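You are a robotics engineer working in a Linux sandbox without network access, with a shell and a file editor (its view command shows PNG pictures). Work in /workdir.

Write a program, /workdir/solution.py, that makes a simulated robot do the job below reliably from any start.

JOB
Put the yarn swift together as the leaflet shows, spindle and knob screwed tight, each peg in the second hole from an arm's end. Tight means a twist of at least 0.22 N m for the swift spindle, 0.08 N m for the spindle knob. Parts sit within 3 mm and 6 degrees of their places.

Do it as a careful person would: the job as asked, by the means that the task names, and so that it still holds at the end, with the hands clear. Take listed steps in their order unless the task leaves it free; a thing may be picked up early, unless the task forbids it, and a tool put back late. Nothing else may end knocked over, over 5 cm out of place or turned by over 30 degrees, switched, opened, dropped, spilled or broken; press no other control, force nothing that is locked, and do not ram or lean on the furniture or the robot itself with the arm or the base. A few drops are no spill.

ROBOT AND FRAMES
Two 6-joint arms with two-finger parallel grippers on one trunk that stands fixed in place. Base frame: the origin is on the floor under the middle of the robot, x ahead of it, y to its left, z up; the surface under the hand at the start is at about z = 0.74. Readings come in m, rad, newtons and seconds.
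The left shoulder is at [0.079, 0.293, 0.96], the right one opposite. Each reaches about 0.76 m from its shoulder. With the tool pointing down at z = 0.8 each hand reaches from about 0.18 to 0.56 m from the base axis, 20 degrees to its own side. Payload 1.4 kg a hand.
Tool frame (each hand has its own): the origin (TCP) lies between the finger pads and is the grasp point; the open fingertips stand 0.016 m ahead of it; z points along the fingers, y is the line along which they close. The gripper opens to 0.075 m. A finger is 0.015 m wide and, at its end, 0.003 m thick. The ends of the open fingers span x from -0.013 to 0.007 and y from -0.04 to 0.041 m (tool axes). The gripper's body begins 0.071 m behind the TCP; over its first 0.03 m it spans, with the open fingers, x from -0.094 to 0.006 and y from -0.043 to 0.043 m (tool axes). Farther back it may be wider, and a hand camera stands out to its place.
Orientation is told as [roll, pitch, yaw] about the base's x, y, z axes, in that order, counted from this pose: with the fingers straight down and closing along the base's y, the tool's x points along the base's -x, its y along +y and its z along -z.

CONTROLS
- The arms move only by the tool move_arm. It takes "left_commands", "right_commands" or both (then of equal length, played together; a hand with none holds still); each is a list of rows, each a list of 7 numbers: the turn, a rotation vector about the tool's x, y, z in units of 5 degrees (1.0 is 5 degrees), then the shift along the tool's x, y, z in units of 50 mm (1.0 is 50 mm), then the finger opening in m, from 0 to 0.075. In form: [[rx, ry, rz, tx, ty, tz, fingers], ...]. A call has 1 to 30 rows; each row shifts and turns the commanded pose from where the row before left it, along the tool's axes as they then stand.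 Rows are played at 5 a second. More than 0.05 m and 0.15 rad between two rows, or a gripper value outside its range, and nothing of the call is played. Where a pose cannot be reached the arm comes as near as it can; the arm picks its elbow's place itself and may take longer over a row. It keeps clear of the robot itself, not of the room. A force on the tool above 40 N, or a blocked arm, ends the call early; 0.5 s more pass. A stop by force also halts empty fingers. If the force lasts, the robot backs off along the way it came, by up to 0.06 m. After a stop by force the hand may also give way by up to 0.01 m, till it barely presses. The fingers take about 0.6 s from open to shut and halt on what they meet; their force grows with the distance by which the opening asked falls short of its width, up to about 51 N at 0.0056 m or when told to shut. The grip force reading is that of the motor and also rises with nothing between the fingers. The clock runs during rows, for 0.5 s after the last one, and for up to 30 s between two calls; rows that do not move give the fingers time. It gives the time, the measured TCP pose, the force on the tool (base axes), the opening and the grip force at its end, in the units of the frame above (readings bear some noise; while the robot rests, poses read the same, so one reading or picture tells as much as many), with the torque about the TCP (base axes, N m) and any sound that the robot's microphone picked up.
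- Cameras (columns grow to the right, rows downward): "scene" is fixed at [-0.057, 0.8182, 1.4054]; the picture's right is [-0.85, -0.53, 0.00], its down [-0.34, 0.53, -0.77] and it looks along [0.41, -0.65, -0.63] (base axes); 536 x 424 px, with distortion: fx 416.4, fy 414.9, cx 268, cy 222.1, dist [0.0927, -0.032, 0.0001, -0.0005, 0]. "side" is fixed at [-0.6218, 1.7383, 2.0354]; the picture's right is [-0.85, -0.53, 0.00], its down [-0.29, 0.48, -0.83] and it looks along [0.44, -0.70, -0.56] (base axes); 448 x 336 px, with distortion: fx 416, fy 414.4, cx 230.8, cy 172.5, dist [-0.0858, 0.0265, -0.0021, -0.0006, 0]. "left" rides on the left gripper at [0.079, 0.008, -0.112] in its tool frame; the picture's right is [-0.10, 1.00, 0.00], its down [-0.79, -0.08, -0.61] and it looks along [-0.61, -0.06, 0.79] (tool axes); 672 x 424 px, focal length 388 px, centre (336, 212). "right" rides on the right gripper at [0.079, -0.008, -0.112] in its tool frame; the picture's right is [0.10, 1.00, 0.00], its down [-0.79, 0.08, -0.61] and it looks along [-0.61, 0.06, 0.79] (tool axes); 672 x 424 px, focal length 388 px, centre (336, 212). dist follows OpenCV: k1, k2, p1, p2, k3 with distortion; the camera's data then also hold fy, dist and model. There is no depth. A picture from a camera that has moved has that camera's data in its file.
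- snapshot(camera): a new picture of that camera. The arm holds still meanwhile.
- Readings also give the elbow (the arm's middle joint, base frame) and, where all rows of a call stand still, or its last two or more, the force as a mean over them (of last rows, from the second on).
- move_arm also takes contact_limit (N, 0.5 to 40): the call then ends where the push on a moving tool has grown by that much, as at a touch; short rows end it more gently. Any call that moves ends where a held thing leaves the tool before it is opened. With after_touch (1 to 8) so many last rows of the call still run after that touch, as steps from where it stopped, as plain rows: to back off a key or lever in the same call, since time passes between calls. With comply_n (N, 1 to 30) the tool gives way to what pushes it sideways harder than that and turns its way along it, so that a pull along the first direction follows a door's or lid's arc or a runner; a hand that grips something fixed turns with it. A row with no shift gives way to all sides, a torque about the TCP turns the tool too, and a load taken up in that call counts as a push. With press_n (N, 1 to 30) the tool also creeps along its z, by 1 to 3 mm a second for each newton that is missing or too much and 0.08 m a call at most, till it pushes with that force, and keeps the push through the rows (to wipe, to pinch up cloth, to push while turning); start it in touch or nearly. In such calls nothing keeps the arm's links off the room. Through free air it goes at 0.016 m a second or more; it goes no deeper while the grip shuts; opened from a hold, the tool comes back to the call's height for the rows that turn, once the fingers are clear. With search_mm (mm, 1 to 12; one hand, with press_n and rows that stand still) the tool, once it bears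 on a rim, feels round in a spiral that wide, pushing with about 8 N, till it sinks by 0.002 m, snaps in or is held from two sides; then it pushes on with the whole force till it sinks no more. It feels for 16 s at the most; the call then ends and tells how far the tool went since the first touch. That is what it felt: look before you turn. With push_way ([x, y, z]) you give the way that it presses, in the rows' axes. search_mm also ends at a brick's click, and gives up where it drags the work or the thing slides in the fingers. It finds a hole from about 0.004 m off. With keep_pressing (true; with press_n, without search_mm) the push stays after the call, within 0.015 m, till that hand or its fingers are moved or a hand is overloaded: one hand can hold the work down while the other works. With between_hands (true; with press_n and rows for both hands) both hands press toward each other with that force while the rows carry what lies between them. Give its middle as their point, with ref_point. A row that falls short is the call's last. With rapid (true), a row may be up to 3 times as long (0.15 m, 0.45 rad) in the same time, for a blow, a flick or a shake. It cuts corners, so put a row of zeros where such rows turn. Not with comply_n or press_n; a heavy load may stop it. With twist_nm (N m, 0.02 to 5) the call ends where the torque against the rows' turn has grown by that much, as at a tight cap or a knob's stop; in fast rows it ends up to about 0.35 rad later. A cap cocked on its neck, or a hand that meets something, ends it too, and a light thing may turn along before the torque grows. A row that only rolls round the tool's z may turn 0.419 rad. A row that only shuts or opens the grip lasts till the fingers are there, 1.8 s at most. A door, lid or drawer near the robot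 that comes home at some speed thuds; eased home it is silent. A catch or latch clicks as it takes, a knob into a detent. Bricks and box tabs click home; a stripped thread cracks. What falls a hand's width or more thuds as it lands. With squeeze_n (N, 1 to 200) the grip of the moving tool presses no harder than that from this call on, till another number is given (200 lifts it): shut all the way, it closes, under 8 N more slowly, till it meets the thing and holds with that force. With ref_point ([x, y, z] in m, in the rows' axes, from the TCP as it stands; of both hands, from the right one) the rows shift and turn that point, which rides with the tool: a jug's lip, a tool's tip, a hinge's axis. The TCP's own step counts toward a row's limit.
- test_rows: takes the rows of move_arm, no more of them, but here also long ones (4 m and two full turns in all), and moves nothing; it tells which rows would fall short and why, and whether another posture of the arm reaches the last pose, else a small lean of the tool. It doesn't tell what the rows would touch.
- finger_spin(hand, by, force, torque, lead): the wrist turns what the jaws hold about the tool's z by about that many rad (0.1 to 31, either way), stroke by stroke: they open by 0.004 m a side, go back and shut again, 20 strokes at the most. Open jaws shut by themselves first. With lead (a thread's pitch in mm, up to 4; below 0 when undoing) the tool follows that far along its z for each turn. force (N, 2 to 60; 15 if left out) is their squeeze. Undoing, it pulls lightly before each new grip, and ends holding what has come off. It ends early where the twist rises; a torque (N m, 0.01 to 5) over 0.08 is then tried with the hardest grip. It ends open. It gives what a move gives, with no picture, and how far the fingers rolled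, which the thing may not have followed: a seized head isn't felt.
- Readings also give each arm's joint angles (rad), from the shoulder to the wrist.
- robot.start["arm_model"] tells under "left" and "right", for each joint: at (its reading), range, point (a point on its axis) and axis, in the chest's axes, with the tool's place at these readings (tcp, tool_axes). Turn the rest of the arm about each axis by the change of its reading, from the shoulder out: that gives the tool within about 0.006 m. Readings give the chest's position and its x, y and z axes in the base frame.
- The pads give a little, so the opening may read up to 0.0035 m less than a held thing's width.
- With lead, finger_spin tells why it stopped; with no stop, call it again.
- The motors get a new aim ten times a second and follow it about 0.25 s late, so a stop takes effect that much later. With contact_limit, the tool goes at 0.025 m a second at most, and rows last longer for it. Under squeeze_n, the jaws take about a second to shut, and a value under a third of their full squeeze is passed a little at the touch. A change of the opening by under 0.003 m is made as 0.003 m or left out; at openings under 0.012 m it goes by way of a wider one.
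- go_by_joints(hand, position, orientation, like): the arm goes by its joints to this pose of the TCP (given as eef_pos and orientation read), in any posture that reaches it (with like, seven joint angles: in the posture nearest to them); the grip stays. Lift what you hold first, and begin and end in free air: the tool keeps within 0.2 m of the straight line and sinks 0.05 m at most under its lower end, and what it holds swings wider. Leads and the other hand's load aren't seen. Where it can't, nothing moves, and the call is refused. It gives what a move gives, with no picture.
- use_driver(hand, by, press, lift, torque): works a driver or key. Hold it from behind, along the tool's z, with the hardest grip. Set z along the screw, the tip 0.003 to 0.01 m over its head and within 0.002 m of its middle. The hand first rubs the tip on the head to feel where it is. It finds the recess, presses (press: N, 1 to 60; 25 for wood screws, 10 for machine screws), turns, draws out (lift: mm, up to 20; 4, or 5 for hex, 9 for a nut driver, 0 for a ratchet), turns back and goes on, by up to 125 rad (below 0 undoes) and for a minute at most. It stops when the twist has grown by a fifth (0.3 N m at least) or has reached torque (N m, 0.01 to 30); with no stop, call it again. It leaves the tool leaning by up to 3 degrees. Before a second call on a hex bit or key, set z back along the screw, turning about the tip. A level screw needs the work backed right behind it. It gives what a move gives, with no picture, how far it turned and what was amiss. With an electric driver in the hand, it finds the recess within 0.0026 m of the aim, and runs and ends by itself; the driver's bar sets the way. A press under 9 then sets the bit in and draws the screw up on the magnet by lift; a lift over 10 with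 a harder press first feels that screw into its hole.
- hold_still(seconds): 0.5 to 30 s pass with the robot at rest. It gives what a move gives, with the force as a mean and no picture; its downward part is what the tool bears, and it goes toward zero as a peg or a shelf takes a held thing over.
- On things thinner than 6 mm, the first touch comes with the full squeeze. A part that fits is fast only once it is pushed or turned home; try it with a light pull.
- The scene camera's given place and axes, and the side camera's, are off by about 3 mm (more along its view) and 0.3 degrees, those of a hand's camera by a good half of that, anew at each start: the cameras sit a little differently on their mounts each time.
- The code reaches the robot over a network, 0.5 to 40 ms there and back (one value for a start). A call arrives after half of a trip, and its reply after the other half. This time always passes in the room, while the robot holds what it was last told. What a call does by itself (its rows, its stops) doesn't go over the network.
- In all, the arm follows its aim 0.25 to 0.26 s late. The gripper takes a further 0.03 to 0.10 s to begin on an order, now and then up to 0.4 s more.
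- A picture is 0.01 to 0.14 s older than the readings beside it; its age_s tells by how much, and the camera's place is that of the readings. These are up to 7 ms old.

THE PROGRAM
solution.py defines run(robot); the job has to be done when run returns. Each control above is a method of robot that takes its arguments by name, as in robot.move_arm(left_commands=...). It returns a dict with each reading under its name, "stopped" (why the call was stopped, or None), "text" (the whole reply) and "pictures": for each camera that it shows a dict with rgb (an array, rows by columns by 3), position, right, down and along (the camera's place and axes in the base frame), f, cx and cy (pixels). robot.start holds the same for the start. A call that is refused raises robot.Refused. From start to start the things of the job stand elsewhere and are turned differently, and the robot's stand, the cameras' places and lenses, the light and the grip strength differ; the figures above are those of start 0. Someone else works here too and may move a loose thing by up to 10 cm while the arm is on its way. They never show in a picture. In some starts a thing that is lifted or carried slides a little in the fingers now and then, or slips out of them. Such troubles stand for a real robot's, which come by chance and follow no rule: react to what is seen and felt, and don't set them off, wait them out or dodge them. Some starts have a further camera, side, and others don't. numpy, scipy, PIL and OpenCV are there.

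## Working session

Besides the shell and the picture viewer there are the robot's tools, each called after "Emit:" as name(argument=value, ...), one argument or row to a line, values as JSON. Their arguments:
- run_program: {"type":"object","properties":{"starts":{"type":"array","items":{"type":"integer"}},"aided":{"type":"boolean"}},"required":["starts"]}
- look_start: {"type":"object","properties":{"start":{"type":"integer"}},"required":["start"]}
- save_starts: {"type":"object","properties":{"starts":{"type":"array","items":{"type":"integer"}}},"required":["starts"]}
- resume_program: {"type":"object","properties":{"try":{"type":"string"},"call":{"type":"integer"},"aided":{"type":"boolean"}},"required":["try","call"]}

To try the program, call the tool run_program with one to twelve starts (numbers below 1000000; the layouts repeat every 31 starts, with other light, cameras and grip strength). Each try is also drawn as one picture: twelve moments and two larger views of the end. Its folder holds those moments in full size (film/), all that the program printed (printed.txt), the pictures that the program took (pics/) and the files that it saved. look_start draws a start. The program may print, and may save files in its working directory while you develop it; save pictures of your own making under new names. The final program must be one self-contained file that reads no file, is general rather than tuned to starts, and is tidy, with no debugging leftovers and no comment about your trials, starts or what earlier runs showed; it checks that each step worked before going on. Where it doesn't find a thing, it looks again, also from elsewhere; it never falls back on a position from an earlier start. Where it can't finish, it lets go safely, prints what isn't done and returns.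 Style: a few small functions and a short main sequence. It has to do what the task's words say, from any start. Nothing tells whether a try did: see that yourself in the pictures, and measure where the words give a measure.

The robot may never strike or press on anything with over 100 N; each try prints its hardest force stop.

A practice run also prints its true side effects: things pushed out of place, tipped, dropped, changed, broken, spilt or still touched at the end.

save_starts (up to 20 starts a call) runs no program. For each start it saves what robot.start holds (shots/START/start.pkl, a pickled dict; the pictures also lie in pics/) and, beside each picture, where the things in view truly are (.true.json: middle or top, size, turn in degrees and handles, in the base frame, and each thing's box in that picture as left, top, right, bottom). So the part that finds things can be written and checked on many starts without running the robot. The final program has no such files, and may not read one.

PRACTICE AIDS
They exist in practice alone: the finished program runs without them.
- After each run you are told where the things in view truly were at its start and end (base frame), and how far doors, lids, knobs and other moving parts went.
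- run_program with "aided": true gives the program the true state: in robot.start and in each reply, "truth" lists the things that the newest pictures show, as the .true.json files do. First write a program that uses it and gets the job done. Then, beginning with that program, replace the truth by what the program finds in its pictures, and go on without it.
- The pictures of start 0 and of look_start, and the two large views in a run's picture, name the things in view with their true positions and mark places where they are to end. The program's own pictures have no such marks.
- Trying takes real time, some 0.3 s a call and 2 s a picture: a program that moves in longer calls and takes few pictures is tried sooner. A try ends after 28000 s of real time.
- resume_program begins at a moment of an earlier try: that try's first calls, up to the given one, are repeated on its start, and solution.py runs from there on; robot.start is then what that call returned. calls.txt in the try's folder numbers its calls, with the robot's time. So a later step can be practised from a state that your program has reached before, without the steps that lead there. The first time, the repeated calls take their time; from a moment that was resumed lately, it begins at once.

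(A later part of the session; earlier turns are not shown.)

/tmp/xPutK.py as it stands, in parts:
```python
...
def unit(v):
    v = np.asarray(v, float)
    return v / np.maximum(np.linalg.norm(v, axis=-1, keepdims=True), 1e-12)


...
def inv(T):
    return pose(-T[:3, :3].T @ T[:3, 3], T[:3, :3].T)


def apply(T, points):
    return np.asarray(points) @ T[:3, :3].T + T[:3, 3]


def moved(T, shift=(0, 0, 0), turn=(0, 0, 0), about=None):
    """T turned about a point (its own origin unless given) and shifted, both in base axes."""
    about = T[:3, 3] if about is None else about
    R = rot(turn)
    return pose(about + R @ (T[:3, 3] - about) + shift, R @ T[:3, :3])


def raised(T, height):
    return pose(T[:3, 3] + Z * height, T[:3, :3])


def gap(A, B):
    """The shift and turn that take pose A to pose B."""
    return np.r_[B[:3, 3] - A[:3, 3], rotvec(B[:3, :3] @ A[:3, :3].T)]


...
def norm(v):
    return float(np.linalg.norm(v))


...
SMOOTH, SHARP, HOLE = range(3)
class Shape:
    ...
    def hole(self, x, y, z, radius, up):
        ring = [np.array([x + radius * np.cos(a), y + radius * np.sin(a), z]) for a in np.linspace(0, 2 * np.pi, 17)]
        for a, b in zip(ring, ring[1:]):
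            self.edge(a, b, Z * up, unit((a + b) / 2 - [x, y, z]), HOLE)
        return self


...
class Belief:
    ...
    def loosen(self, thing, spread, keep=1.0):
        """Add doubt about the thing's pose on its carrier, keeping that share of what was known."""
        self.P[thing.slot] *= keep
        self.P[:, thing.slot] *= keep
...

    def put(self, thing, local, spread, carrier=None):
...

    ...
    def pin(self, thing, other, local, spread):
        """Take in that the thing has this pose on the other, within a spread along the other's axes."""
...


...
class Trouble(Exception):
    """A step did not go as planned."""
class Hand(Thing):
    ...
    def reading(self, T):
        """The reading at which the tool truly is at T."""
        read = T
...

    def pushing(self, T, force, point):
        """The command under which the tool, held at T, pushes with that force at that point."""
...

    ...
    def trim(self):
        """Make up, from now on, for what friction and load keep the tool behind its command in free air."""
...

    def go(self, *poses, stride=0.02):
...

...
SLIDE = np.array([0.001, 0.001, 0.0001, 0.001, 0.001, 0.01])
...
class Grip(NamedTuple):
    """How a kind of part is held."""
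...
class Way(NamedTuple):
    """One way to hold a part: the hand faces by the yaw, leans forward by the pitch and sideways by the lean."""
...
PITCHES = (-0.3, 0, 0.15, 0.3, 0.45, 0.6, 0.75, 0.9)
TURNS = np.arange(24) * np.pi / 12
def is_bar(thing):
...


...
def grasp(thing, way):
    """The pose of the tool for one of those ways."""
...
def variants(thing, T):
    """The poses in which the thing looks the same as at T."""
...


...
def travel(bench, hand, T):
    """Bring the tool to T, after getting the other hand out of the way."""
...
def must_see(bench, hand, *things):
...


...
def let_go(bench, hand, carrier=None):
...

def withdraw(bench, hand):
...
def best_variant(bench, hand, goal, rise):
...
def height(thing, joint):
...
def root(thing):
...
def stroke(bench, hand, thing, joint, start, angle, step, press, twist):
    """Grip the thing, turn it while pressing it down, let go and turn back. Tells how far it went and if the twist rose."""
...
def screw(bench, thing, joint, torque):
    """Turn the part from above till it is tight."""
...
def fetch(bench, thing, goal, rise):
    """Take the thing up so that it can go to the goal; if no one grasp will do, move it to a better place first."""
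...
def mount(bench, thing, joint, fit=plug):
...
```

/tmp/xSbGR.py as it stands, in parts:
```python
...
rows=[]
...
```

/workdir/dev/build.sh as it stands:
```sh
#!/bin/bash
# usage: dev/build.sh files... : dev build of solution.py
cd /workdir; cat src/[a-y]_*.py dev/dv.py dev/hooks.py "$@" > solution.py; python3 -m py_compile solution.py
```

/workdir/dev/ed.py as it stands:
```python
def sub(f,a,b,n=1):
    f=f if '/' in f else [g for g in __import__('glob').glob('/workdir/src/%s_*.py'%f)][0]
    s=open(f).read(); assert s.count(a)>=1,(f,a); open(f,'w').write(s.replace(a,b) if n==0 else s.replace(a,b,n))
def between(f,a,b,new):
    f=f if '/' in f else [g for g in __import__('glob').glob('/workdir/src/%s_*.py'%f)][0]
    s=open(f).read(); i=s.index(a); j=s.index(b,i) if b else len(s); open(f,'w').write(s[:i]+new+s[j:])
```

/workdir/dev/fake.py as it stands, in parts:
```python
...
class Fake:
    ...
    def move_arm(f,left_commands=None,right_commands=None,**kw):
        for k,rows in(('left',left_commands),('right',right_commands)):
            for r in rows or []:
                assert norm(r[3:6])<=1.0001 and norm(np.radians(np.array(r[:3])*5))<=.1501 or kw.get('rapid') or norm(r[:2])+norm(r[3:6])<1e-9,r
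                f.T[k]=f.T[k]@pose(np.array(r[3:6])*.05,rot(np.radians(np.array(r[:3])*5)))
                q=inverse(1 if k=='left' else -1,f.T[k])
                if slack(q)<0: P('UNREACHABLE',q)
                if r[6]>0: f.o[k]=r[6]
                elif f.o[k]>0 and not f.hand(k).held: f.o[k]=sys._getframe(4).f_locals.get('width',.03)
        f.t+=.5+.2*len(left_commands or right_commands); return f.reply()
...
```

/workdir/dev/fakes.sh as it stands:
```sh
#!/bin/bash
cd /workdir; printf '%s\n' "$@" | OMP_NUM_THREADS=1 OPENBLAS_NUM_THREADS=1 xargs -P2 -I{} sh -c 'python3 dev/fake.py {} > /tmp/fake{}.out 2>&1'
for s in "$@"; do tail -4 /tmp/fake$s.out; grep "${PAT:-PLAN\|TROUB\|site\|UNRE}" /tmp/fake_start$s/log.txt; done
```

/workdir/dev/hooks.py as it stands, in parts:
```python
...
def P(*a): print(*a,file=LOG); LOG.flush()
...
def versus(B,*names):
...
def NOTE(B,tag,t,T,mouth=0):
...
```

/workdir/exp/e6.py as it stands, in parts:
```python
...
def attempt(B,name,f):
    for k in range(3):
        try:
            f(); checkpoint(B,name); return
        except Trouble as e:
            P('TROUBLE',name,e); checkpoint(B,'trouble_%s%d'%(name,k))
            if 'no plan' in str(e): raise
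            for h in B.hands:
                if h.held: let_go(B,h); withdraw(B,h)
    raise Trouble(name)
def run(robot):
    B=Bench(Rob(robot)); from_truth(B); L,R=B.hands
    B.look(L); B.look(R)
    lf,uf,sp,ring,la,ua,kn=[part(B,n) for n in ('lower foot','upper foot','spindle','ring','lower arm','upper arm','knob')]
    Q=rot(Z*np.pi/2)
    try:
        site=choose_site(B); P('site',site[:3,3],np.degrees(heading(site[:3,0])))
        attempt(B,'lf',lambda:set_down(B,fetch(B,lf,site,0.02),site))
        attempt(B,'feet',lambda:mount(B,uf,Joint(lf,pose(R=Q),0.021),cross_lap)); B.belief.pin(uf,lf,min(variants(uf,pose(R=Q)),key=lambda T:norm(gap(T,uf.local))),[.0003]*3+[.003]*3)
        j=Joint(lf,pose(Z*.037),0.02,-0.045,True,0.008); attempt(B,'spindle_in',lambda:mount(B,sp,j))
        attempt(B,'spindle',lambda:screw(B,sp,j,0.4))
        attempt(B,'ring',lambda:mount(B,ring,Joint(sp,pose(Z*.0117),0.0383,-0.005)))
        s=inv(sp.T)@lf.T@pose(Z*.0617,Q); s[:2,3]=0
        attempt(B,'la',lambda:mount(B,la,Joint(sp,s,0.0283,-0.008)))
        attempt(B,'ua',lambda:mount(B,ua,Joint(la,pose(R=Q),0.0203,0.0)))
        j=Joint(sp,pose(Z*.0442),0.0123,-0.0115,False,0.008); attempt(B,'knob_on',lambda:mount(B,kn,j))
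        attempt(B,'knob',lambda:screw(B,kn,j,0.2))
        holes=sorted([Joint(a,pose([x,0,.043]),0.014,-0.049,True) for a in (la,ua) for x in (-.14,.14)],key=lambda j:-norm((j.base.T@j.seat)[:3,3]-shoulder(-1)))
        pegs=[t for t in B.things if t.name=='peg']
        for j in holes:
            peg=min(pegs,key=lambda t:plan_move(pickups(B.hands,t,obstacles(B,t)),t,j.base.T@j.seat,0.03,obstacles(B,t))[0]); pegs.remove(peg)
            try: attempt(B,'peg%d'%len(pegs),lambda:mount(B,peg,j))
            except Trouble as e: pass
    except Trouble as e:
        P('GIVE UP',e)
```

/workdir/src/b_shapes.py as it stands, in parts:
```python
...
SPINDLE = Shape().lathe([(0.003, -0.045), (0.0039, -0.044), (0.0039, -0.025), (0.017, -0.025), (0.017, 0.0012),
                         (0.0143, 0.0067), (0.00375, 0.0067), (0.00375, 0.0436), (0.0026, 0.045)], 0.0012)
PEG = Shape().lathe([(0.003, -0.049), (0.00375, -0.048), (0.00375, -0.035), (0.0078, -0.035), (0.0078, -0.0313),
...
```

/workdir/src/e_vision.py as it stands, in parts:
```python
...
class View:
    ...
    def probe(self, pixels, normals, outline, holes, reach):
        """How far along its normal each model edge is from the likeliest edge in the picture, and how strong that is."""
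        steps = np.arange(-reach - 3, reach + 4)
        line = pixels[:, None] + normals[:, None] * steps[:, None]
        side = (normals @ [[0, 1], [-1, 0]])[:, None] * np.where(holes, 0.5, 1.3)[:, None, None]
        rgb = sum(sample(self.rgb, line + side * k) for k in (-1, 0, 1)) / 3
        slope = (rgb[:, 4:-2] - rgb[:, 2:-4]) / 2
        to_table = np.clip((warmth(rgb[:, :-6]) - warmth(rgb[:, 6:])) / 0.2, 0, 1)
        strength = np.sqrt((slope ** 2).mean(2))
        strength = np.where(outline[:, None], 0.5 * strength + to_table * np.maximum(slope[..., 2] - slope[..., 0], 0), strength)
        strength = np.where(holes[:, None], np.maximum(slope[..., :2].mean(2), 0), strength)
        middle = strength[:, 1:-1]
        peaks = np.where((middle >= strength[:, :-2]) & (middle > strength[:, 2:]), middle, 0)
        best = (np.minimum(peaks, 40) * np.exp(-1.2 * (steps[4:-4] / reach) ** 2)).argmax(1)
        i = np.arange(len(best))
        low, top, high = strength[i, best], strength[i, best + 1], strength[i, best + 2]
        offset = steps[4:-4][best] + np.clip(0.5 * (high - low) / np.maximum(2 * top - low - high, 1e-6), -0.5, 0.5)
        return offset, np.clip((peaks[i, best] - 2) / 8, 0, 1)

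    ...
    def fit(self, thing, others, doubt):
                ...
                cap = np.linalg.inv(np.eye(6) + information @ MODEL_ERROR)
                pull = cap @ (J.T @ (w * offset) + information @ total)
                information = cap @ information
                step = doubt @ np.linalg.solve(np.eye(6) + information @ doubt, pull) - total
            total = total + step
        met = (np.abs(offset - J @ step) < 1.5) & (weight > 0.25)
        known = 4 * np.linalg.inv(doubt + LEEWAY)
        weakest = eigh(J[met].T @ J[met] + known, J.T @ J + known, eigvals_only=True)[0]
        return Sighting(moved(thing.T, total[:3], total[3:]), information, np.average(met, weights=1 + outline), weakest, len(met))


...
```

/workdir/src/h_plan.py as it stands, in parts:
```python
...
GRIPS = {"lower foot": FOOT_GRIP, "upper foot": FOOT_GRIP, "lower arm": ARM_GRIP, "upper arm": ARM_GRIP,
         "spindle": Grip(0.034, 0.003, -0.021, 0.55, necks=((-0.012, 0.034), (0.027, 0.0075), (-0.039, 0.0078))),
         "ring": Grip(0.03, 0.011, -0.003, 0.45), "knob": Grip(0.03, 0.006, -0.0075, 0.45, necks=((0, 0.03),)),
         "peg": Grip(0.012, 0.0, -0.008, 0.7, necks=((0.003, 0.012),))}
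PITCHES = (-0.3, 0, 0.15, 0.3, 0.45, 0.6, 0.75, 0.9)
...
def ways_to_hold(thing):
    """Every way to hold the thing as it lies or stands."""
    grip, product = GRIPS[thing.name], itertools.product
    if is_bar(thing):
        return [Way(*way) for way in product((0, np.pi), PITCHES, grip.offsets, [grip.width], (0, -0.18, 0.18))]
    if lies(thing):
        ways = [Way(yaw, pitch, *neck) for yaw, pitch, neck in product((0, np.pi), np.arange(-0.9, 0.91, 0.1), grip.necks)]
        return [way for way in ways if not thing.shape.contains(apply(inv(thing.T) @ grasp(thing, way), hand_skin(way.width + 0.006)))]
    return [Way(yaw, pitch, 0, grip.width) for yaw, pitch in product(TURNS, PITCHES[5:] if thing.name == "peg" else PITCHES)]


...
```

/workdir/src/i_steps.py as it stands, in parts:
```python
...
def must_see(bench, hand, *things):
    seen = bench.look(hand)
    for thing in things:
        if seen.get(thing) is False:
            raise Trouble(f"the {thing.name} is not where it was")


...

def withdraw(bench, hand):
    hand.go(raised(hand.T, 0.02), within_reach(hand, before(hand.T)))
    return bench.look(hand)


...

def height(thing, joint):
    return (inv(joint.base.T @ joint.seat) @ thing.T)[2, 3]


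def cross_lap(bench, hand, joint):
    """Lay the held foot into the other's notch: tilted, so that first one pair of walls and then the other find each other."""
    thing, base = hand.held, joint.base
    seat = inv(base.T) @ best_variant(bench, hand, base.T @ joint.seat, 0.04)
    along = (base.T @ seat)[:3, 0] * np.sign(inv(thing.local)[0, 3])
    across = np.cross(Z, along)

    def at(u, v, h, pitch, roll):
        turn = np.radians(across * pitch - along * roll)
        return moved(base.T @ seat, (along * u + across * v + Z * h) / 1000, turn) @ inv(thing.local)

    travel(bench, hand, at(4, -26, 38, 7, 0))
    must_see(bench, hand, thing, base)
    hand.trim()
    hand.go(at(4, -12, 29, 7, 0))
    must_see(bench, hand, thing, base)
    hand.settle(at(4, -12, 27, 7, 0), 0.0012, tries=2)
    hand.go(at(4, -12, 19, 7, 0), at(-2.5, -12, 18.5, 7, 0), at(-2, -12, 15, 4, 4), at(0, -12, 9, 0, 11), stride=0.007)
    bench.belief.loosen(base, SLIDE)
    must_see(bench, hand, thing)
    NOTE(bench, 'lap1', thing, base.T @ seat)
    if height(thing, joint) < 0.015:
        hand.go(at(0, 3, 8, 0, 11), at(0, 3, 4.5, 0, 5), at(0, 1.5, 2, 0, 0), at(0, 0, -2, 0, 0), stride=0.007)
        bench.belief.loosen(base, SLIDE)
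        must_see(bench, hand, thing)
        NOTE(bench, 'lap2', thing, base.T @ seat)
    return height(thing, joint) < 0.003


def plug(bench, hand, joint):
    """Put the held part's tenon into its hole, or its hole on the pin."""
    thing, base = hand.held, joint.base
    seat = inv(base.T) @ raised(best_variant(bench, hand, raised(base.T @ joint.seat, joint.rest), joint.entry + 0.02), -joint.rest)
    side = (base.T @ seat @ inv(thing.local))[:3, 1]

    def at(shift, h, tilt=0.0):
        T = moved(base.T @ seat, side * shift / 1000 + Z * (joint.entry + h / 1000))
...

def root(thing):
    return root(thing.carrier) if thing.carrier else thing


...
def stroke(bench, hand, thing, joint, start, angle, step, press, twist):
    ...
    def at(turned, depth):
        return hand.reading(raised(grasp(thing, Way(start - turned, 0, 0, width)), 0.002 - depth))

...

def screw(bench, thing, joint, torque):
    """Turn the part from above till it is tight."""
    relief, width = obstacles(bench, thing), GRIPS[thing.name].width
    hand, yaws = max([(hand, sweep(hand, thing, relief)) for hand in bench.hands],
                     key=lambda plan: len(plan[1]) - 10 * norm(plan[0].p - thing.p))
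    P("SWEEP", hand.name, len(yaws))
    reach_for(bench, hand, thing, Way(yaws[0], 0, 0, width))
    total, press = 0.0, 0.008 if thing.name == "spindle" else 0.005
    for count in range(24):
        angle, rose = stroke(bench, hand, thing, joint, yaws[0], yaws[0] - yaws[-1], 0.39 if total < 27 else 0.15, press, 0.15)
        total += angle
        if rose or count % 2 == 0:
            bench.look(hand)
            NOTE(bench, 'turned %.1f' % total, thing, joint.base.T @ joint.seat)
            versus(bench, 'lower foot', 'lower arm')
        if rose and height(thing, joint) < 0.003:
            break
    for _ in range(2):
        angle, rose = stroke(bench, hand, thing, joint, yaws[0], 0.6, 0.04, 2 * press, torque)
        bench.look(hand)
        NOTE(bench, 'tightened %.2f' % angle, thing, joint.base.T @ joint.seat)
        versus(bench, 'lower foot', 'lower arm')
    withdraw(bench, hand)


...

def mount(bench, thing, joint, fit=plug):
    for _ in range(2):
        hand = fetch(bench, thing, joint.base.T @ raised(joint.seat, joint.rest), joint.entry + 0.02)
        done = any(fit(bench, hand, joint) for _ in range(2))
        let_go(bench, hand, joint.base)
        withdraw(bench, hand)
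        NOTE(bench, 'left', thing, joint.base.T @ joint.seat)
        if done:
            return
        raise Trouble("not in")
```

View /workdir/m.png

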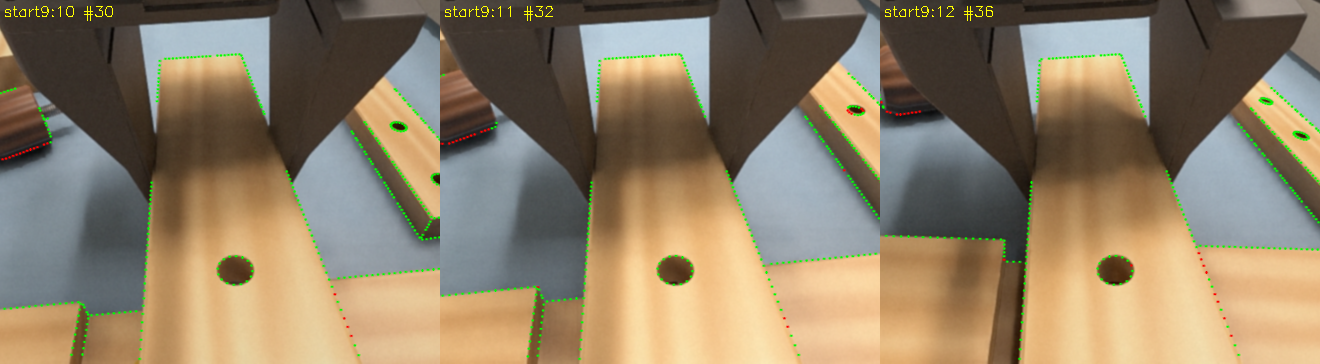

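```bash
cd /workdir; cp -r src bak/src_0950; grep -ho "crack[a-z]*\|thud[a-z]*\|click[a-z]*\|sound[^|]*" runs/013_*/log.txt | sort | uniq -c; PYTHONPATH=dev python3 - <<'E'
from ed import *
sub('b','''(0.0143, 0.0067), (0.00375, 0.0067), (0.00375, 0.0436), (0.0026, 0.045)]''','''(0.0143, 0.0067), (0.0039, 0.0067), (0.0039, 0.0436), (0.0027, 0.045)]''')
sub('e','''        return offset, np.clip((peaks[i, best] - 2) / 8, 0, 1)''','''        return offset, np.clip((peaks[i, best] * np.sqrt(100 / np.clip(rgb.mean((1, 2)), 30, 100)) - 2) / 8, 0, 1)''')
sub('e','np.average(met, weights=1 + outline)','np.average(met, weights=1 + 2 * (outline | (rows[:, 12] == HOLE)))')
sub('h','''         "spindle": Grip(0.034, 0.003, -0.021, 0.55, necks=((-0.012, 0.034), (0.027, 0.0075), (-0.039, 0.0078))),
         "ring": Grip(0.03, 0.011, -0.003, 0.45), "knob": Grip(0.03, 0.006, -0.0075, 0.45, necks=((0, 0.03),)),
         "peg": Grip(0.012, 0.0, -0.008, 0.7, necks=((0.003, 0.012),))}''','''         "spindle": Grip(0.034, 0.003, -0.021, 0.15, necks=((-0.012, 0.034), (0.027, 0.008), (-0.039, 0.008))),
         "ring": Grip(0.03, 0.011, -0.0035, 0.15), "knob": Grip(0.03, 0.006, -0.0075, 0.15, necks=((0, 0.03),)),
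         "peg": Grip(0.0156, 0.002, 0.026, 0.15, necks=((0.003, 0.012),))}''')
sub('h','product(TURNS, PITCHES[5:] if thing.name == "peg" else PITCHES)','product(TURNS, PITCHES)')
sub('i','''        if seen.get(thing) is False:''','''        if seen.get(thing) is False and not thing.carrier:''')
between('i','def height(thing','def root(','''def height(thing, joint):
    return (inv(joint.base.T @ joint.seat) @ thing.T)[2, 3]


class Fit:
    """The held part over its seat. Places are in mm from where it begins to engage, leans in degrees, pushes in N."""

    def __init__(self, bench, hand, joint):
        self.bench, self.hand, self.thing, self.joint = bench, hand, hand.held, joint
        goal = best_variant(bench, hand, raised(joint.base.T @ joint.seat, joint.rest), joint.entry + 0.02)
        self.seat = inv(joint.base.T) @ raised(goal, -joint.rest)
        tool = goal @ inv(self.thing.local)
        ahead = unit(np.cross(tool[:3, 1], Z))
        ahead *= -1 if is_bar(self.thing) and ahead @ (tool - goal)[:3, 3] < -0.01 else 1
        self.axes = np.column_stack([ahead, np.cross(Z, ahead), Z])

    def part(self, place, lean=(0, 0)):
        T = moved(self.joint.base.T @ self.seat, self.axes @ place / 1000 + Z * self.joint.entry)
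        return moved(T, turn=self.axes @ np.radians([-lean[1], lean[0], 0]), about=apply(T, Z * self.joint.mouth))

    def tool(self, place, lean=(0, 0)):
        return self.part(place, lean) @ inv(self.thing.local)

    def play(self, *steps):
        """Each step is a place, then a lean and a push if there are any."""
        def command(place, lean=(0, 0), push=(0, 0, 0)):
            return self.hand.pushing(self.tool(place, lean), self.axes @ push, apply(self.part(place), Z * self.joint.mouth))
        self.hand.play([command(*step) for step in steps])

    def look(self, touched=False):
        if touched:
            self.bench.belief.loosen(root(self.joint.base), SLIDE)
        must_see(self.bench, self.hand, self.joint.base)

    @property
    def place(self):
        return (apply(self.thing.T, Z * self.joint.mouth) - apply(self.part((0, 0, 0)), Z * self.joint.mouth)) @ self.axes * 1000


def cross_lap(bench, hand, joint):
    """Lay the held foot into the other's notch: tilted, so that first one pair of walls and then the other find each other."""
    fit = Fit(bench, hand, joint)
    travel(bench, hand, fit.tool((4, -26, 17), (7, 0)))
    for attempt in range(4):
        fit.look()
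        hand.trim()
        hand.go(fit.tool((4, -12, 8), (7, 0)))
        fit.look()
        hand.trim()
        fit.play([(4, -12, 3), (7, 0)], [(4, -12, -2.5), (7, 0)], [(2, -12, -2.5), (7, 0)], [(0, -12, -2.5), (7, 0), (-1, 0, 0)],
                 [(0, -12, -5), (4, 3), (-1, 0, -0.5)], [(0, -12, -8), (1, 6), (-1, 0, -1)], [(0, -11, -11), (0, 10), (-0.5, 0, -1)],
                 [(0, -10, -12), (0, 11), (0, 0, -1)])
        P('>> lap1', fit.place.round(1))
        if fit.place[2] < -6:
            fit.play([(0, -5, -13), (0, 11), (0, 0.7, -1)], [(0, 0, -14), (0, 11), (0, 1.4, -1)], [(0, 0, -14.5), (0, 11), (0, 2, -1)],
                     [(0, 0, -16), (0, 7), (0, 2, -1.5)], [(0, 0, -17), (0, 3), (0, 2, -2)], [(0, 0, -19), (0, 0), (0, 1.5, -3)],
                     [(0, 0, -21), (0, 0), (0, 0, -5)], [(0, 0, -21), (0, 0), (0, 0, -1)])
            fit.look(touched=True)
            P('>> lap2', fit.place.round(1))
            if height(fit.thing, joint) < 0.003:
                return True
        hand.go(raised(hand.T, 0.008 - fit.place[2] / 1000), fit.tool((4, -26, 17), (7, 0)), stride=0.012)
        bench.belief.loosen(joint.base, SLIDE * 2)
    return False


def peck(fit, u, v, lean):
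    """Set the part down lightly near its hole. If it leans, its low side may dip in, and is followed as it is set upright."""
    if not lean:
        fit.play([(u + 0.5, v, 4)], [(u + 0.5, v, 1)], [(u + 0.5, v, -1.5)], [(u - 0.5, v, -1), (0, 0), (0, 0, -2.5)])
    else:
        fit.play([(u, v - 1.5, 5), (0, lean / 2)], [(u, v - 1.5, 3), (0, lean)], [(u, v - 1.5, -1.5), (0, lean)],
                 [(u, v - 1, -1), (0, lean), (0, 0, -2)], *[[(u, v, -1), (0, lean * k), (0, 0.7, -2)] for k in (1, 0.66, 0.33, 0)],
                 [(u, v, -1), (0, 0), (0, 0, -2.5)])
    P('>> peck', fit.thing.name, lean, np.round([u, v], 1), fit.place.round(1))
    return fit.place[2] < -min(4, 600 * (fit.joint.entry - fit.joint.rest))


def plug(bench, hand, joint):
    """Put the held part's tenon into its hole, or its hole on the pin."""
    fit, rng = Fit(bench, hand, joint), np.random.default_rng(0)
    view = (0, -25 * (not joint.male), 16)
    lean = (9 if is_bar(fit.thing) else 14) * (1 if joint.male else -1)
    travel(bench, hand, fit.tool(view))
    for attempt in range(6):
        fit.look(touched=attempt > 0)
        hand.trim()
        hand.go(fit.tool((0, 0, 10)), fit.tool((0, 0, 5)))
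        fit.look()
        hand.trim()
        offsets = rng.normal(0, 1, (6, 2)) * [1.2, 0.7] * np.minimum(attempt + np.arange(6) / 4, 1.3)[:, None]
        if any(peck(fit, u, v, lean * (k % 3 == 2)) for k, (u, v) in enumerate(offsets)):
            hand.go(fit.tool(fit.place * [0, 0, 1]))
            fit.look(touched=True)
            P('>> sunk', fit.place.round(1))
            if fit.place[2] < -2 and norm(fit.place[:2]) < 5:
                depth = (joint.rest - joint.entry) * 1000
                heights = np.linspace(fit.place[2], depth, int(abs(depth - fit.place[2]) / 4) + 2)
                fit.play(*[[(0, 0, h), (np.cos(2 * k), np.sin(2 * k)), (0, 0, -0.7)] for k, h in enumerate(heights)],
                         [(0, 0, depth), (0, 0), (0, 0, -3)], [(0, 0, depth)])
                fit.look(touched=True)
                P('>> home', fit.place.round(1), depth)
                return True
        hand.go(raised(hand.T, 0.008 - fit.place[2] / 1000), fit.tool(view), stride=0.012)
    return False


''')
sub('i','''        return hand.reading(raised(grasp(thing, Way(start - turned, 0, 0, width)), 0.002 - depth))''','''        return hand.pushing(raised(grasp(thing, Way(start - turned, 0, 0, width)), 0.002), -Z * depth, thing.p)''')
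between('i','    total, press = 0.0,','    withdraw(bench, hand)\n\n\ndef rests','''    total, press = 0.0, 4 if thing.name == "spindle" else 2
    for count in range(24):
        angle, rose = stroke(bench, hand, thing, joint, yaws[0], yaws[0] - yaws[-1], 0.39 if total < fast else 0.15, press, 0.22)
        total += angle
        if rose or count % 2 == 0:
            bench.look(hand)
            NOTE(bench, 'turned %.1f' % total, thing, joint.base.T @ joint.seat)
            versus(bench, 'lower foot', 'lower arm')
        if rose:
            angle, rose = stroke(bench, hand, thing, joint, yaws[0], 0.6, 0.04, 2 * press, torque)
            total += angle
            bench.look(hand)
            NOTE(bench, 'tightened %.2f %s' % (angle, rose), thing, joint.base.T @ joint.seat)
            versus(bench, 'lower foot', 'lower arm')
            if rose and height(thing, joint) < 0.003:
                break
''')
sub('i','def screw(bench, thing, joint, torque):','def screw(bench, thing, joint, torque, fast):')
between('i','def mount(',None,'''def mount(bench, thing, joint, fit=plug):
    hand = fetch(bench, thing, joint.base.T @ raised(joint.seat, joint.rest), joint.entry + 0.02)
    if not fit(bench, hand, joint):
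        raise Trouble("not in")
    let_go(bench, hand, joint.base)
    seat = min(variants(thing, joint.seat), key=lambda T: norm(gap(T, thing.local)[3:]))
    yaw = gap(seat, thing.local)[5] * is_bar(thing)
    bench.belief.put(thing, moved(seat, Z * joint.rest, Z * yaw), [0.0003, 0.0003, 0.0015, 0.01, 0.01, 0.03 * is_bar(thing)], joint.base)
    withdraw(bench, hand)
    NOTE(bench, 'left', thing, joint.base.T @ joint.seat)
''')
s=open('exp/e6.py').read()
s=s.replace("screw(B,sp,j,0.4)","screw(B,sp,j,0.35,29)").replace("screw(B,kn,j,0.2)","screw(B,kn,j,0.2,15)").replace("if 'no plan' in str(e): raise","if 'no plan' in str(e) or 'not in' in str(e): raise")
s=s.replace("                if h.held: let_go(B,h); withdraw(B,h)","                if h.held: let_go(B,h); withdraw(B,h)")
open('exp/e6.py','w').write(s)
E
cat > /tmp/p.py <<'E'
s=open('/workdir/dev/fake.py').read()
s=s.replace("sys._getframe(4).f_locals.get('width',.03)","next((fr.frame.f_locals['width'] for fr in __import__('inspect').stack(0) if 'width' in fr.frame.f_locals),.03)")
open('/workdir/dev/fake.py','w').write(s)
E
python3 /tmp/p.py; dev/build.sh exp/e6.py; PAT='TROU\|UNRE\|site\|GIVE' dev/fakes.sh 17 7 18 3 9 10 22 13 1 5 | cut -c1-120 | uniq -w 8 -c
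```

```text
      1 17 robot 635 s, cpu 30 s
      1 site [0.4  0.14 0.75] 150.0
      1 7 robot 685 s, cpu 41 s
      1 site [0.41 0.06 0.75] 0.0
      1 18 robot 656 s, cpu 34 s
      1 site [0.38 0.08 0.75] 150.0
      1 3 robot 655 s, cpu 32 s
      1 site [0.43 0.08 0.75] 150.0
      1 9 robot 700 s, cpu 40 s
      1 site [0.38 0.26 0.75] 0.0
      1 10 robot 659 s, cpu 33 s
      1 site [0.43 0.08 0.75] 0.0
      1 22 robot 641 s, cpu 29 s
      1 site [0.4  0.28 0.75] 0.0
      1 13 robot 668 s, cpu 29 s
      1 site [0.4  0.26 0.75] 29.999999999999996
      1 1 robot 368 s, cpu 25 s
      1 site [0.38 0.02 0.75] 75.0
      1 TROUBLE knob_on no plan for the knob
      1 GIVE UP no plan for the knob
      1 5 robot 657 s, cpu 29 s
      1 site [0.43 0.18 0.75] 135.0
```

Emit:
run_program(
  starts=[17,7,18,3,9,10,22,5],
  aided=true,
)

```text
start 17: the program ran to its end; ended at 384 s after 274 calls; force stops 0; side effects: swift arm1 is still touched; picture: runs/018_start17/film.png
truly, at the start (base frame, m): lower swift foot middle [0.332, 0.231, 0.752], turned -1.0 degrees; upper swift foot middle [0.481, 0.509, 0.752], turned 179.0 degrees; bearing ring middle [0.566, 0.32, 0.745], turned 154.0 degrees; swift arm middle [0.225, 0.497, 0.748], turned -99.0 degrees; swift arm middle [0.241, -0.016, 0.748], turned -76.0 degrees; yarn peg middle [0.383, -0.028, 0.805], turned -117.0 degrees; yarn peg middle [0.433, -0.054, 0.805], turned -117.0 degrees; yarn peg middle [0.358, -0.077, 0.805], turned -117.0 degrees; yarn peg middle [0.408, -0.103, 0.805], turned -117.0 degrees; swift spindle middle [0.465, 0.009, 0.795], turned -117.0 degrees; spindle knob middle [0.554, 0.142, 0.751], turned -9.0 degrees; red t-shirt middle [0.395,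 -0.619, 0.742], its own corners (two of the hem, then the upper outer ends) [[0.178, -0.487, 0.742], [0.204, -0.787, 0.743], [0.516, -0.84, 0.743], [0.476, -0.381, 0.743]], the middle of its top edge [0.574, -0.604, 0.742], 100% lying open; peg block middle [0.415, -0.027, 0.755], turned -117.0 degrees; leaflet middle [0.734, 0.23, 0.873], turned -90.0 degrees
truly, at the end (base frame, m): lower swift foot middle [0.381, 0.147, 0.752], turned -28.0 degrees; upper swift foot middle [0.382, 0.146, 0.752], turned -118.0 degrees; bearing ring middle [0.382, 0.147, 0.802], turned 96.0 degrees; swift arm middle [0.403, 0.136, 0.859], turned -118.0 degrees; swift arm middle [0.241, -0.016, 0.748], turned -76.0 degrees; yarn peg middle [0.382, -0.028, 0.805], turned -117.0 degrees; yarn peg middle [0.432, -0.054, 0.805], turned -117.0 degrees; yarn peg middle [0.357, -0.077, 0.805], turned -117.0 degrees; yarn peg middle [0.407, -0.103, 0.805], turned -117.0 degrees; swift spindle middle [0.381, 0.147, 0.79], turned 162.0 degrees; spindle knob middle [0.554, 0.142, 0.751], turned -9.0 degrees; peg block middle [0.414, -0.028, 0.755], turned -117.0 degrees; red t-shirt middle [0.395, -0.619, 0.742], its own corners (two of the hem, then the upper outer ends) [[0.178, -0.487, 0.742], [0.204, -0.787, 0.743], [0.516, -0.84, 0.743], [0.476, -0.381, 0.743]], the middle of its top edge [0.574, -0.604, 0.742], 100% lying open; leaflet middle [0.734, 0.23, 0.873], turned -90.0 degrees

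start 7: the program ran to its end; ended at 93 s after 63 calls; force stops 0; side effects: none; picture: runs/018_start7/film.png
truly, at the start (base frame, m): lower swift foot middle [0.386, 0.078, 0.752], turned -5.0 degrees; upper swift foot middle [0.471, 0.327, 0.752], turned 145.0 degrees; bearing ring middle [0.353, -0.047, 0.745], turned -10.0 degrees; swift arm middle [0.239, 0.34, 0.748], turned -82.0 degrees; swift arm middle [0.251, -0.18, 0.748], turned -98.0 degrees; yarn peg middle [0.443, -0.252, 0.805], turned -65.0 degrees; yarn peg middle [0.494, -0.228, 0.805], turned -65.0 degrees; yarn peg middle [0.467, -0.302, 0.805], turned -65.0 degrees; yarn peg middle [0.517, -0.278, 0.805], turned -65.0 degrees; swift spindle middle [0.498, -0.083, 0.757], turned -15.0 degrees; spindle knob middle [0.565, -0.011, 0.751], turned -7.0 degrees; red t-shirt middle [0.395, -0.77, 0.742], its own corners (two of the hem, then the upper outer ends) [[0.177, -0.637, 0.742], [0.204, -0.937, 0.743], [0.516, -0.99, 0.743], [0.475, -0.531, 0.743]], the middle of its top edge [0.574, -0.754, 0.742], 100% lying open; peg block middle [0.462, -0.227, 0.755], turned -65.0 degrees; leaflet middle [0.718, 0.019, 0.873], turned -88.0 degrees
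truly, at the end (base frame, m): lower swift foot middle [0.416, 0.062, 0.752], turned 0.0 degrees; upper swift foot middle [0.416, 0.062, 0.752], turned 90.0 degrees; bearing ring middle [0.353, -0.047, 0.745], turned -10.0 degrees; swift arm middle [0.239, 0.34, 0.748], turned -82.0 degrees; swift arm middle [0.251, -0.18, 0.748], turned -98.0 degrees; yarn peg middle [0.443, -0.252, 0.805], turned -65.0 degrees; yarn peg middle [0.494, -0.228, 0.805], turned -65.0 degrees; yarn peg middle [0.467, -0.302, 0.805], turned -65.0 degrees; yarn peg middle [0.517, -0.278, 0.805], turned -65.0 degrees; swift spindle middle [0.353, 0.266, 0.756], turned 159.0 degrees; spindle knob middle [0.565, -0.011, 0.751], turned -7.0 degrees; red t-shirt middle [0.395, -0.77, 0.742], its own corners (two of the hem, then the upper outer ends) [[0.177, -0.637, 0.742], [0.204, -0.937, 0.743], [0.516, -0.99, 0.743], [0.475, -0.531, 0.743]], the middle of its top edge [0.574, -0.754, 0.742], 100% lying open

start 18: the program ran to its end; ended at 784 s after 439 calls; force stops 0; side effects: swift knob on the floor; picture: runs/018_start18/film.png
truly, at the start (base frame, m): lower swift foot middle [0.357, 0.18, 0.752], turned -2.0 degrees; upper swift foot middle [0.417, 0.399, 0.752], turned -57.0 degrees; bearing ring middle [0.495, -0.162, 0.745], turned 56.0 degrees; swift arm middle [0.234, 0.445, 0.748], turned -102.0 degrees; swift arm middle [0.272, -0.103, 0.748], turned -81.0 degrees; yarn peg middle [0.364, -0.151, 0.805], turned -92.0 degrees; yarn peg middle [0.42, -0.153, 0.805], turned -92.0 degrees; yarn peg middle [0.362, -0.206, 0.805], turned -92.0 degrees; yarn peg middle [0.418, -0.208, 0.805], turned -92.0 degrees; swift spindle middle [0.485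, -0.032, 0.757], turned 153.0 degrees; spindle knob middle [0.474, 0.078, 0.751], turned -2.0 degrees; peg block middle [0.393, -0.137, 0.755], turned -92.0 degrees; leaflet middle [0.719, 0.106, 0.873], turned -86.0 degrees
truly, at the end (base frame, m): lower swift foot middle [0.41, 0.162, 0.752], turned -71.0 degrees; upper swift foot middle [0.41, 0.162, 0.752], turned -161.0 degrees; bearing ring middle [0.41, 0.163, 0.801], turned 16.0 degrees; swift arm middle [0.41, 0.163, 0.814], turned 55.0 degrees; swift arm middle [0.41, 0.163, 0.814], turned -35.0 degrees; yarn peg middle [0.464, -0.058, 0.748], turned 21.0 degrees; yarn peg middle [0.295, 0.242, 0.857], turned 11.0 degrees; yarn peg middle [0.525, 0.083, 0.857], turned -68.0 degrees; yarn peg middle [0.338, 0.054, 0.865], turned -69.0 degrees; swift spindle middle [0.41, 0.162, 0.789], turned 153.0 degrees; spindle knob middle [-0.487, 2.362, 0.016], turned -80.0 degrees; leaflet middle [0.719, 0.106, 0.873], turned -86.0 degrees; peg block middle [0.391, -0.136, 0.755], turned -93.0 degrees; red t-shirt middle [0.395, -0.67, 0.742], its own corners (two of the hem, then the upper outer ends) [[0.177, -0.537, 0.742], [0.204, -0.837, 0.743], [0.516, -0.89, 0.743], [0.475, -0.431, 0.743]], the middle of its top edge [0.574, -0.654, 0.742], 100% lying open

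start 3: the program ran to its end; ended at 958 s after 574 calls; force stops 0; side effects: none; picture: runs/018_start3/film.png
truly, at the start (base frame, m): lower swift foot middle [0.455, 0.13, 0.752], turned 0.0 degrees; upper swift foot middle [0.491, 0.3, 0.752], turned -151.0 degrees; bearing ring middle [0.473, -0.021, 0.745], turned 69.0 degrees; swift arm middle [0.289, 0.375, 0.748], turned -85.0 degrees; swift arm middle [0.265, -0.064, 0.748], turned -91.0 degrees; yarn peg middle [0.439, -0.213, 0.805], turned -101.0 degrees; yarn peg middle [0.494, -0.224, 0.805], turned -101.0 degrees; yarn peg middle [0.428, -0.267, 0.805], turned -101.0 degrees; yarn peg middle [0.483, -0.278, 0.805], turned -101.0 degrees; swift spindle middle [0.611, 0.053, 0.757], turned 131.0 degrees; spindle knob middle [0.571, -0.054, 0.751], turned -144.0 degrees; peg block middle [0.469, -0.203, 0.755], turned -101.0 degrees
truly, at the end (base frame, m): lower swift foot middle [0.419, 0.079, 0.752], turned -28.0 degrees; upper swift foot middle [0.419, 0.079, 0.752], turned 62.0 degrees; swift arm middle [0.42, 0.079, 0.814], turned 145.0 degrees; swift arm middle [0.42, 0.079, 0.814], turned 55.0 degrees; yarn peg middle [0.534, -0.002, 0.857], turned -124.0 degrees; yarn peg middle [0.21, 0.134, 0.747], turned 76.0 degrees; yarn peg middle [0.557, 0.184, 0.748], turned -124.0 degrees; yarn peg middle [0.306, 0.16, 0.857], turned -158.0 degrees; swift spindle middle [0.419, 0.079, 0.789], turned -148.0 degrees; spindle knob middle [0.564, 0.255, 0.756], turned 138.0 degrees; peg block middle [0.468, -0.203, 0.755], turned -102.0 degrees

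start 9: the program ran to its end; ended at 458 s after 263 calls; force stops 0; side effects: none; picture: runs/018_start9/film.png
truly, at the start (base frame, m): lower swift foot middle [0.393, 0.268, 0.752], turned 0.0 degrees; upper swift foot middle [0.447, 0.545, 0.752], turned -105.0 degrees; bearing ring middle [0.34, -0.11, 0.745], turned -61.0 degrees; swift arm middle [0.259, 0.524, 0.748], turned 70.0 degrees; swift arm middle [0.261, 0.011, 0.748], turned -87.0 degrees; yarn peg middle [0.464, -0.044, 0.805], turned -80.0 degrees; yarn peg middle [0.519, -0.034, 0.805], turned -80.0 degrees; yarn peg middle [0.473, -0.098, 0.805], turned -80.0 degrees; yarn peg middle [0.529, -0.088, 0.805], turned -80.0 degrees; swift spindle middle [0.471, 0.131, 0.757], turned 28.0 degrees; spindle knob middle [0.507, 0.21, 0.751], turned 6.0 degrees; red t-shirt middle [0.395, -0.57, 0.742], its own corners (two of the hem, then the upper outer ends) [[0.177, -0.437, 0.742], [0.204, -0.737, 0.743], [0.516, -0.79, 0.743], [0.475, -0.331, 0.743]], the middle of its top edge [0.574, -0.554, 0.742], 100% lying open; peg block middle [0.489, -0.024, 0.755], turned -80.0 degrees; leaflet middle [0.7, 0.315, 0.873], turned -94.0 degrees
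truly, at the end (base frame, m): lower swift foot middle [0.378, 0.272, 0.752], turned -119.0 degrees; upper swift foot middle [0.378, 0.272, 0.752], turned -28.0 degrees; bearing ring middle [0.378, 0.272, 0.801], turned -59.0 degrees; swift arm middle [0.378, 0.272, 0.814], turned 62.0 degrees; swift arm middle [0.377, 0.272, 0.814], turned -28.0 degrees; yarn peg middle [0.464, -0.044, 0.805], turned -80.0 degrees; yarn peg middle [0.519, -0.034, 0.805], turned -80.0 degrees; yarn peg middle [0.473, -0.098, 0.805], turned -80.0 degrees; yarn peg middle [0.529, -0.088, 0.805], turned -80.0 degrees; swift spindle middle [0.378, 0.272, 0.789], turned 108.0 degrees; spindle knob middle [0.472, 0.127, 0.752], turned 19.0 degrees; leaflet middle [0.7, 0.315, 0.873], turned -94.0 degrees; red t-shirt middle [0.395, -0.57, 0.742], its own corners (two of the hem, then the upper outer ends) [[0.177, -0.437, 0.742], [0.204, -0.737, 0.743], [0.516, -0.79, 0.743], [0.475, -0.331, 0.743]], the middle of its top edge [0.574, -0.554, 0.742], 100% lying open; peg block middle [0.489, -0.024, 0.755], turned -80.0 degrees

start 10: the program ran to its end; ended at 435 s after 237 calls; force stops 0; side effects: none; picture: runs/018_start10/film.png
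truly, at the start (base frame, m): lower swift foot middle [0.406, 0.128, 0.752], turned -2.0 degrees; upper swift foot middle [0.485, 0.336, 0.752], turned -148.0 degrees; bearing ring middle [0.22, 0.023, 0.745], turned -139.0 degrees; swift arm middle [0.261, 0.4, 0.748], turned 82.0 degrees; swift arm middle [0.334, -0.166, 0.748], turned -100.0 degrees; yarn peg middle [0.446, -0.192, 0.805], turned -82.0 degrees; yarn peg middle [0.501, -0.184, 0.805], turned -82.0 degrees; yarn peg middle [0.454, -0.246, 0.805], turned -82.0 degrees; yarn peg middle [0.509, -0.238, 0.805], turned -82.0 degrees; swift spindle middle [0.551, 0.017, 0.757], turned 57.0 degrees; spindle knob middle [0.47, -0.008, 0.751], turned -151.0 degrees; red t-shirt middle [0.395, -0.72, 0.742], its own corners (two of the hem, then the upper outer ends) [[0.177, -0.587, 0.742], [0.204, -0.887, 0.743], [0.516, -0.94, 0.743], [0.475, -0.481, 0.743]], the middle of its top edge [0.574, -0.704, 0.742], 100% lying open; peg block middle [0.472, -0.173, 0.755], turned -82.0 degrees; leaflet middle [0.734, 0.13, 0.873], turned -90.0 degrees
truly, at the end (base frame, m):

start 22: the program ran to its end; ended at 850 s after 513 calls; force stops 0; side effects: swift knob on the floor; picture: runs/018_start22/film.png
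truly, at the start (base frame, m): lower swift foot middle [0.489, 0.273, 0.752], turned -1.0 degrees; upper swift foot middle [0.508, 0.505, 0.752], turned 144.0 degrees; bearing ring middle [0.235, 0.166, 0.745], turned -32.0 degrees; swift arm middle [0.297, 0.532, 0.748], turned -94.0 degrees; swift arm middle [0.328, 0.031, 0.748], turned -81.0 degrees; yarn peg middle [0.456, -0.015, 0.805], turned -76.0 degrees; yarn peg middle [0.51, -0.002, 0.805], turned -76.0 degrees; yarn peg middle [0.469, -0.068, 0.805], turned -76.0 degrees; yarn peg middle [0.523, -0.055, 0.805], turned -76.0 degrees; swift spindle middle [0.543, 0.159, 0.757], turned 152.0 degrees; spindle knob middle [0.477, 0.186, 0.751], turned -76.0 degrees; red t-shirt middle [0.445, -0.569, 0.742], its own corners (two of the hem, then the upper outer ends) [[0.228, -0.437, 0.742], [0.254, -0.737, 0.743], [0.566, -0.79, 0.743], [0.526, -0.331, 0.743]], the middle of its top edge [0.624, -0.554, 0.742], 100% lying open; peg block middle [0.48, 0.006, 0.755], turned -76.0 degrees
truly, at the end (base frame, m): lower swift foot middle [0.377, 0.261, 0.752], turned -1.0 degrees; upper swift foot middle [0.377, 0.261, 0.752], turned 89.0 degrees; bearing ring middle [0.377, 0.261, 0.801], turned 47.0 degrees; swift arm middle [0.377, 0.261, 0.814], turned -112.0 degrees; swift arm middle [0.377, 0.261, 0.814], turned 158.0 degrees; yarn peg middle [0.43, 0.391, 0.857], turned -56.0 degrees; yarn peg middle [0.375, 0.438, 0.748], turned -49.0 degrees; yarn peg middle [0.264, 0.196, 0.748], turned 149.0 degrees; yarn peg middle [0.443, 0.121, 0.748], turned -83.0 degrees; swift spindle middle [0.377, 0.261, 0.789], turned -119.0 degrees; spindle knob middle [-2.125, 2.46, 0.016], turned -49.0 degrees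; peg block middle [0.478, 0.006, 0.755], turned -77.0 degrees

start 5: the program ran to its end; ended at 368 s after 246 calls; force stops 0; side effects: none; picture: runs/018_start5/film.png
truly, at the start (base frame, m): lower swift foot middle [0.519, 0.373, 0.752], turned -69.0 degrees; upper swift foot middle [0.396, 0.479, 0.752], turned -94.0 degrees; bearing ring middle [0.313, 0.179, 0.745], turned -167.0 degrees; swift arm middle [0.242, 0.496, 0.748], turned 71.0 degrees; swift arm middle [0.244, 0.031, 0.748], turned -94.0 degrees; yarn peg middle [0.392, -0.071, 0.805], turned -72.0 degrees; yarn peg middle [0.445, -0.054, 0.805], turned -72.0 degrees; yarn peg middle [0.409, -0.124, 0.805], turned -72.0 degrees; yarn peg middle [0.462, -0.107, 0.805], turned -72.0 degrees; swift spindle middle [0.45, 0.035, 0.795], turned -176.0 degrees; spindle knob middle [0.432, 0.096, 0.751], turned 49.0 degrees; red t-shirt middle [0.395, -0.569, 0.742], its own corners (two of the hem, then the upper outer ends) [[0.178, -0.437, 0.742], [0.204, -0.737, 0.743], [0.516, -0.79, 0.743], [0.476, -0.331, 0.743]], the middle of its top edge [0.574, -0.554, 0.742], 100% lying open; peg block middle [0.414, -0.049, 0.755], turned -72.0 degrees; leaflet middle [0.709, 0.284, 0.873], turned -90.0 degrees
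truly, at the end (base frame, m): lower swift foot middle [0.479, 0.324, 0.752], turned 108.0 degrees; upper swift foot middle [0.479, 0.324, 0.752], turned 18.0 degrees; bearing ring middle [0.479, 0.324, 0.801], turned 61.0 degrees; swift arm middle [0.479, 0.324, 0.814], turned 24.0 degrees; swift arm middle [0.389, 0.254, 0.769], turned -125.0 degrees; yarn peg middle [0.38, -0.087, 0.805], turned -52.0 degrees; yarn peg middle [0.424, -0.053, 0.805], turned -52.0 degrees; yarn peg middle [0.414, -0.13, 0.805], turned -52.0 degrees; yarn peg middle [0.458, -0.096, 0.805], turned -52.0 degrees; swift spindle middle [0.479, 0.324, 0.789], turned -18.0 degrees; spindle knob middle [0.298, 0.302, 0.752], turned 139.0 degrees; red t-shirt middle [0.395, -0.569, 0.742], its own corners (two of the hem, then the upper outer ends) [[0.178, -0.437, 0.742], [0.204, -0.737, 0.743], [0.516, -0.79, 0.743], [0.476, -0.331, 0.743]], the middle of its top edge [0.574, -0.554, 0.742], 100% lying open; peg block middle [0.393, -0.058, 0.755], turned -52.0 degrees; leaflet middle [0.735, 0.283, 0.873], turned -93.0 degrees
```

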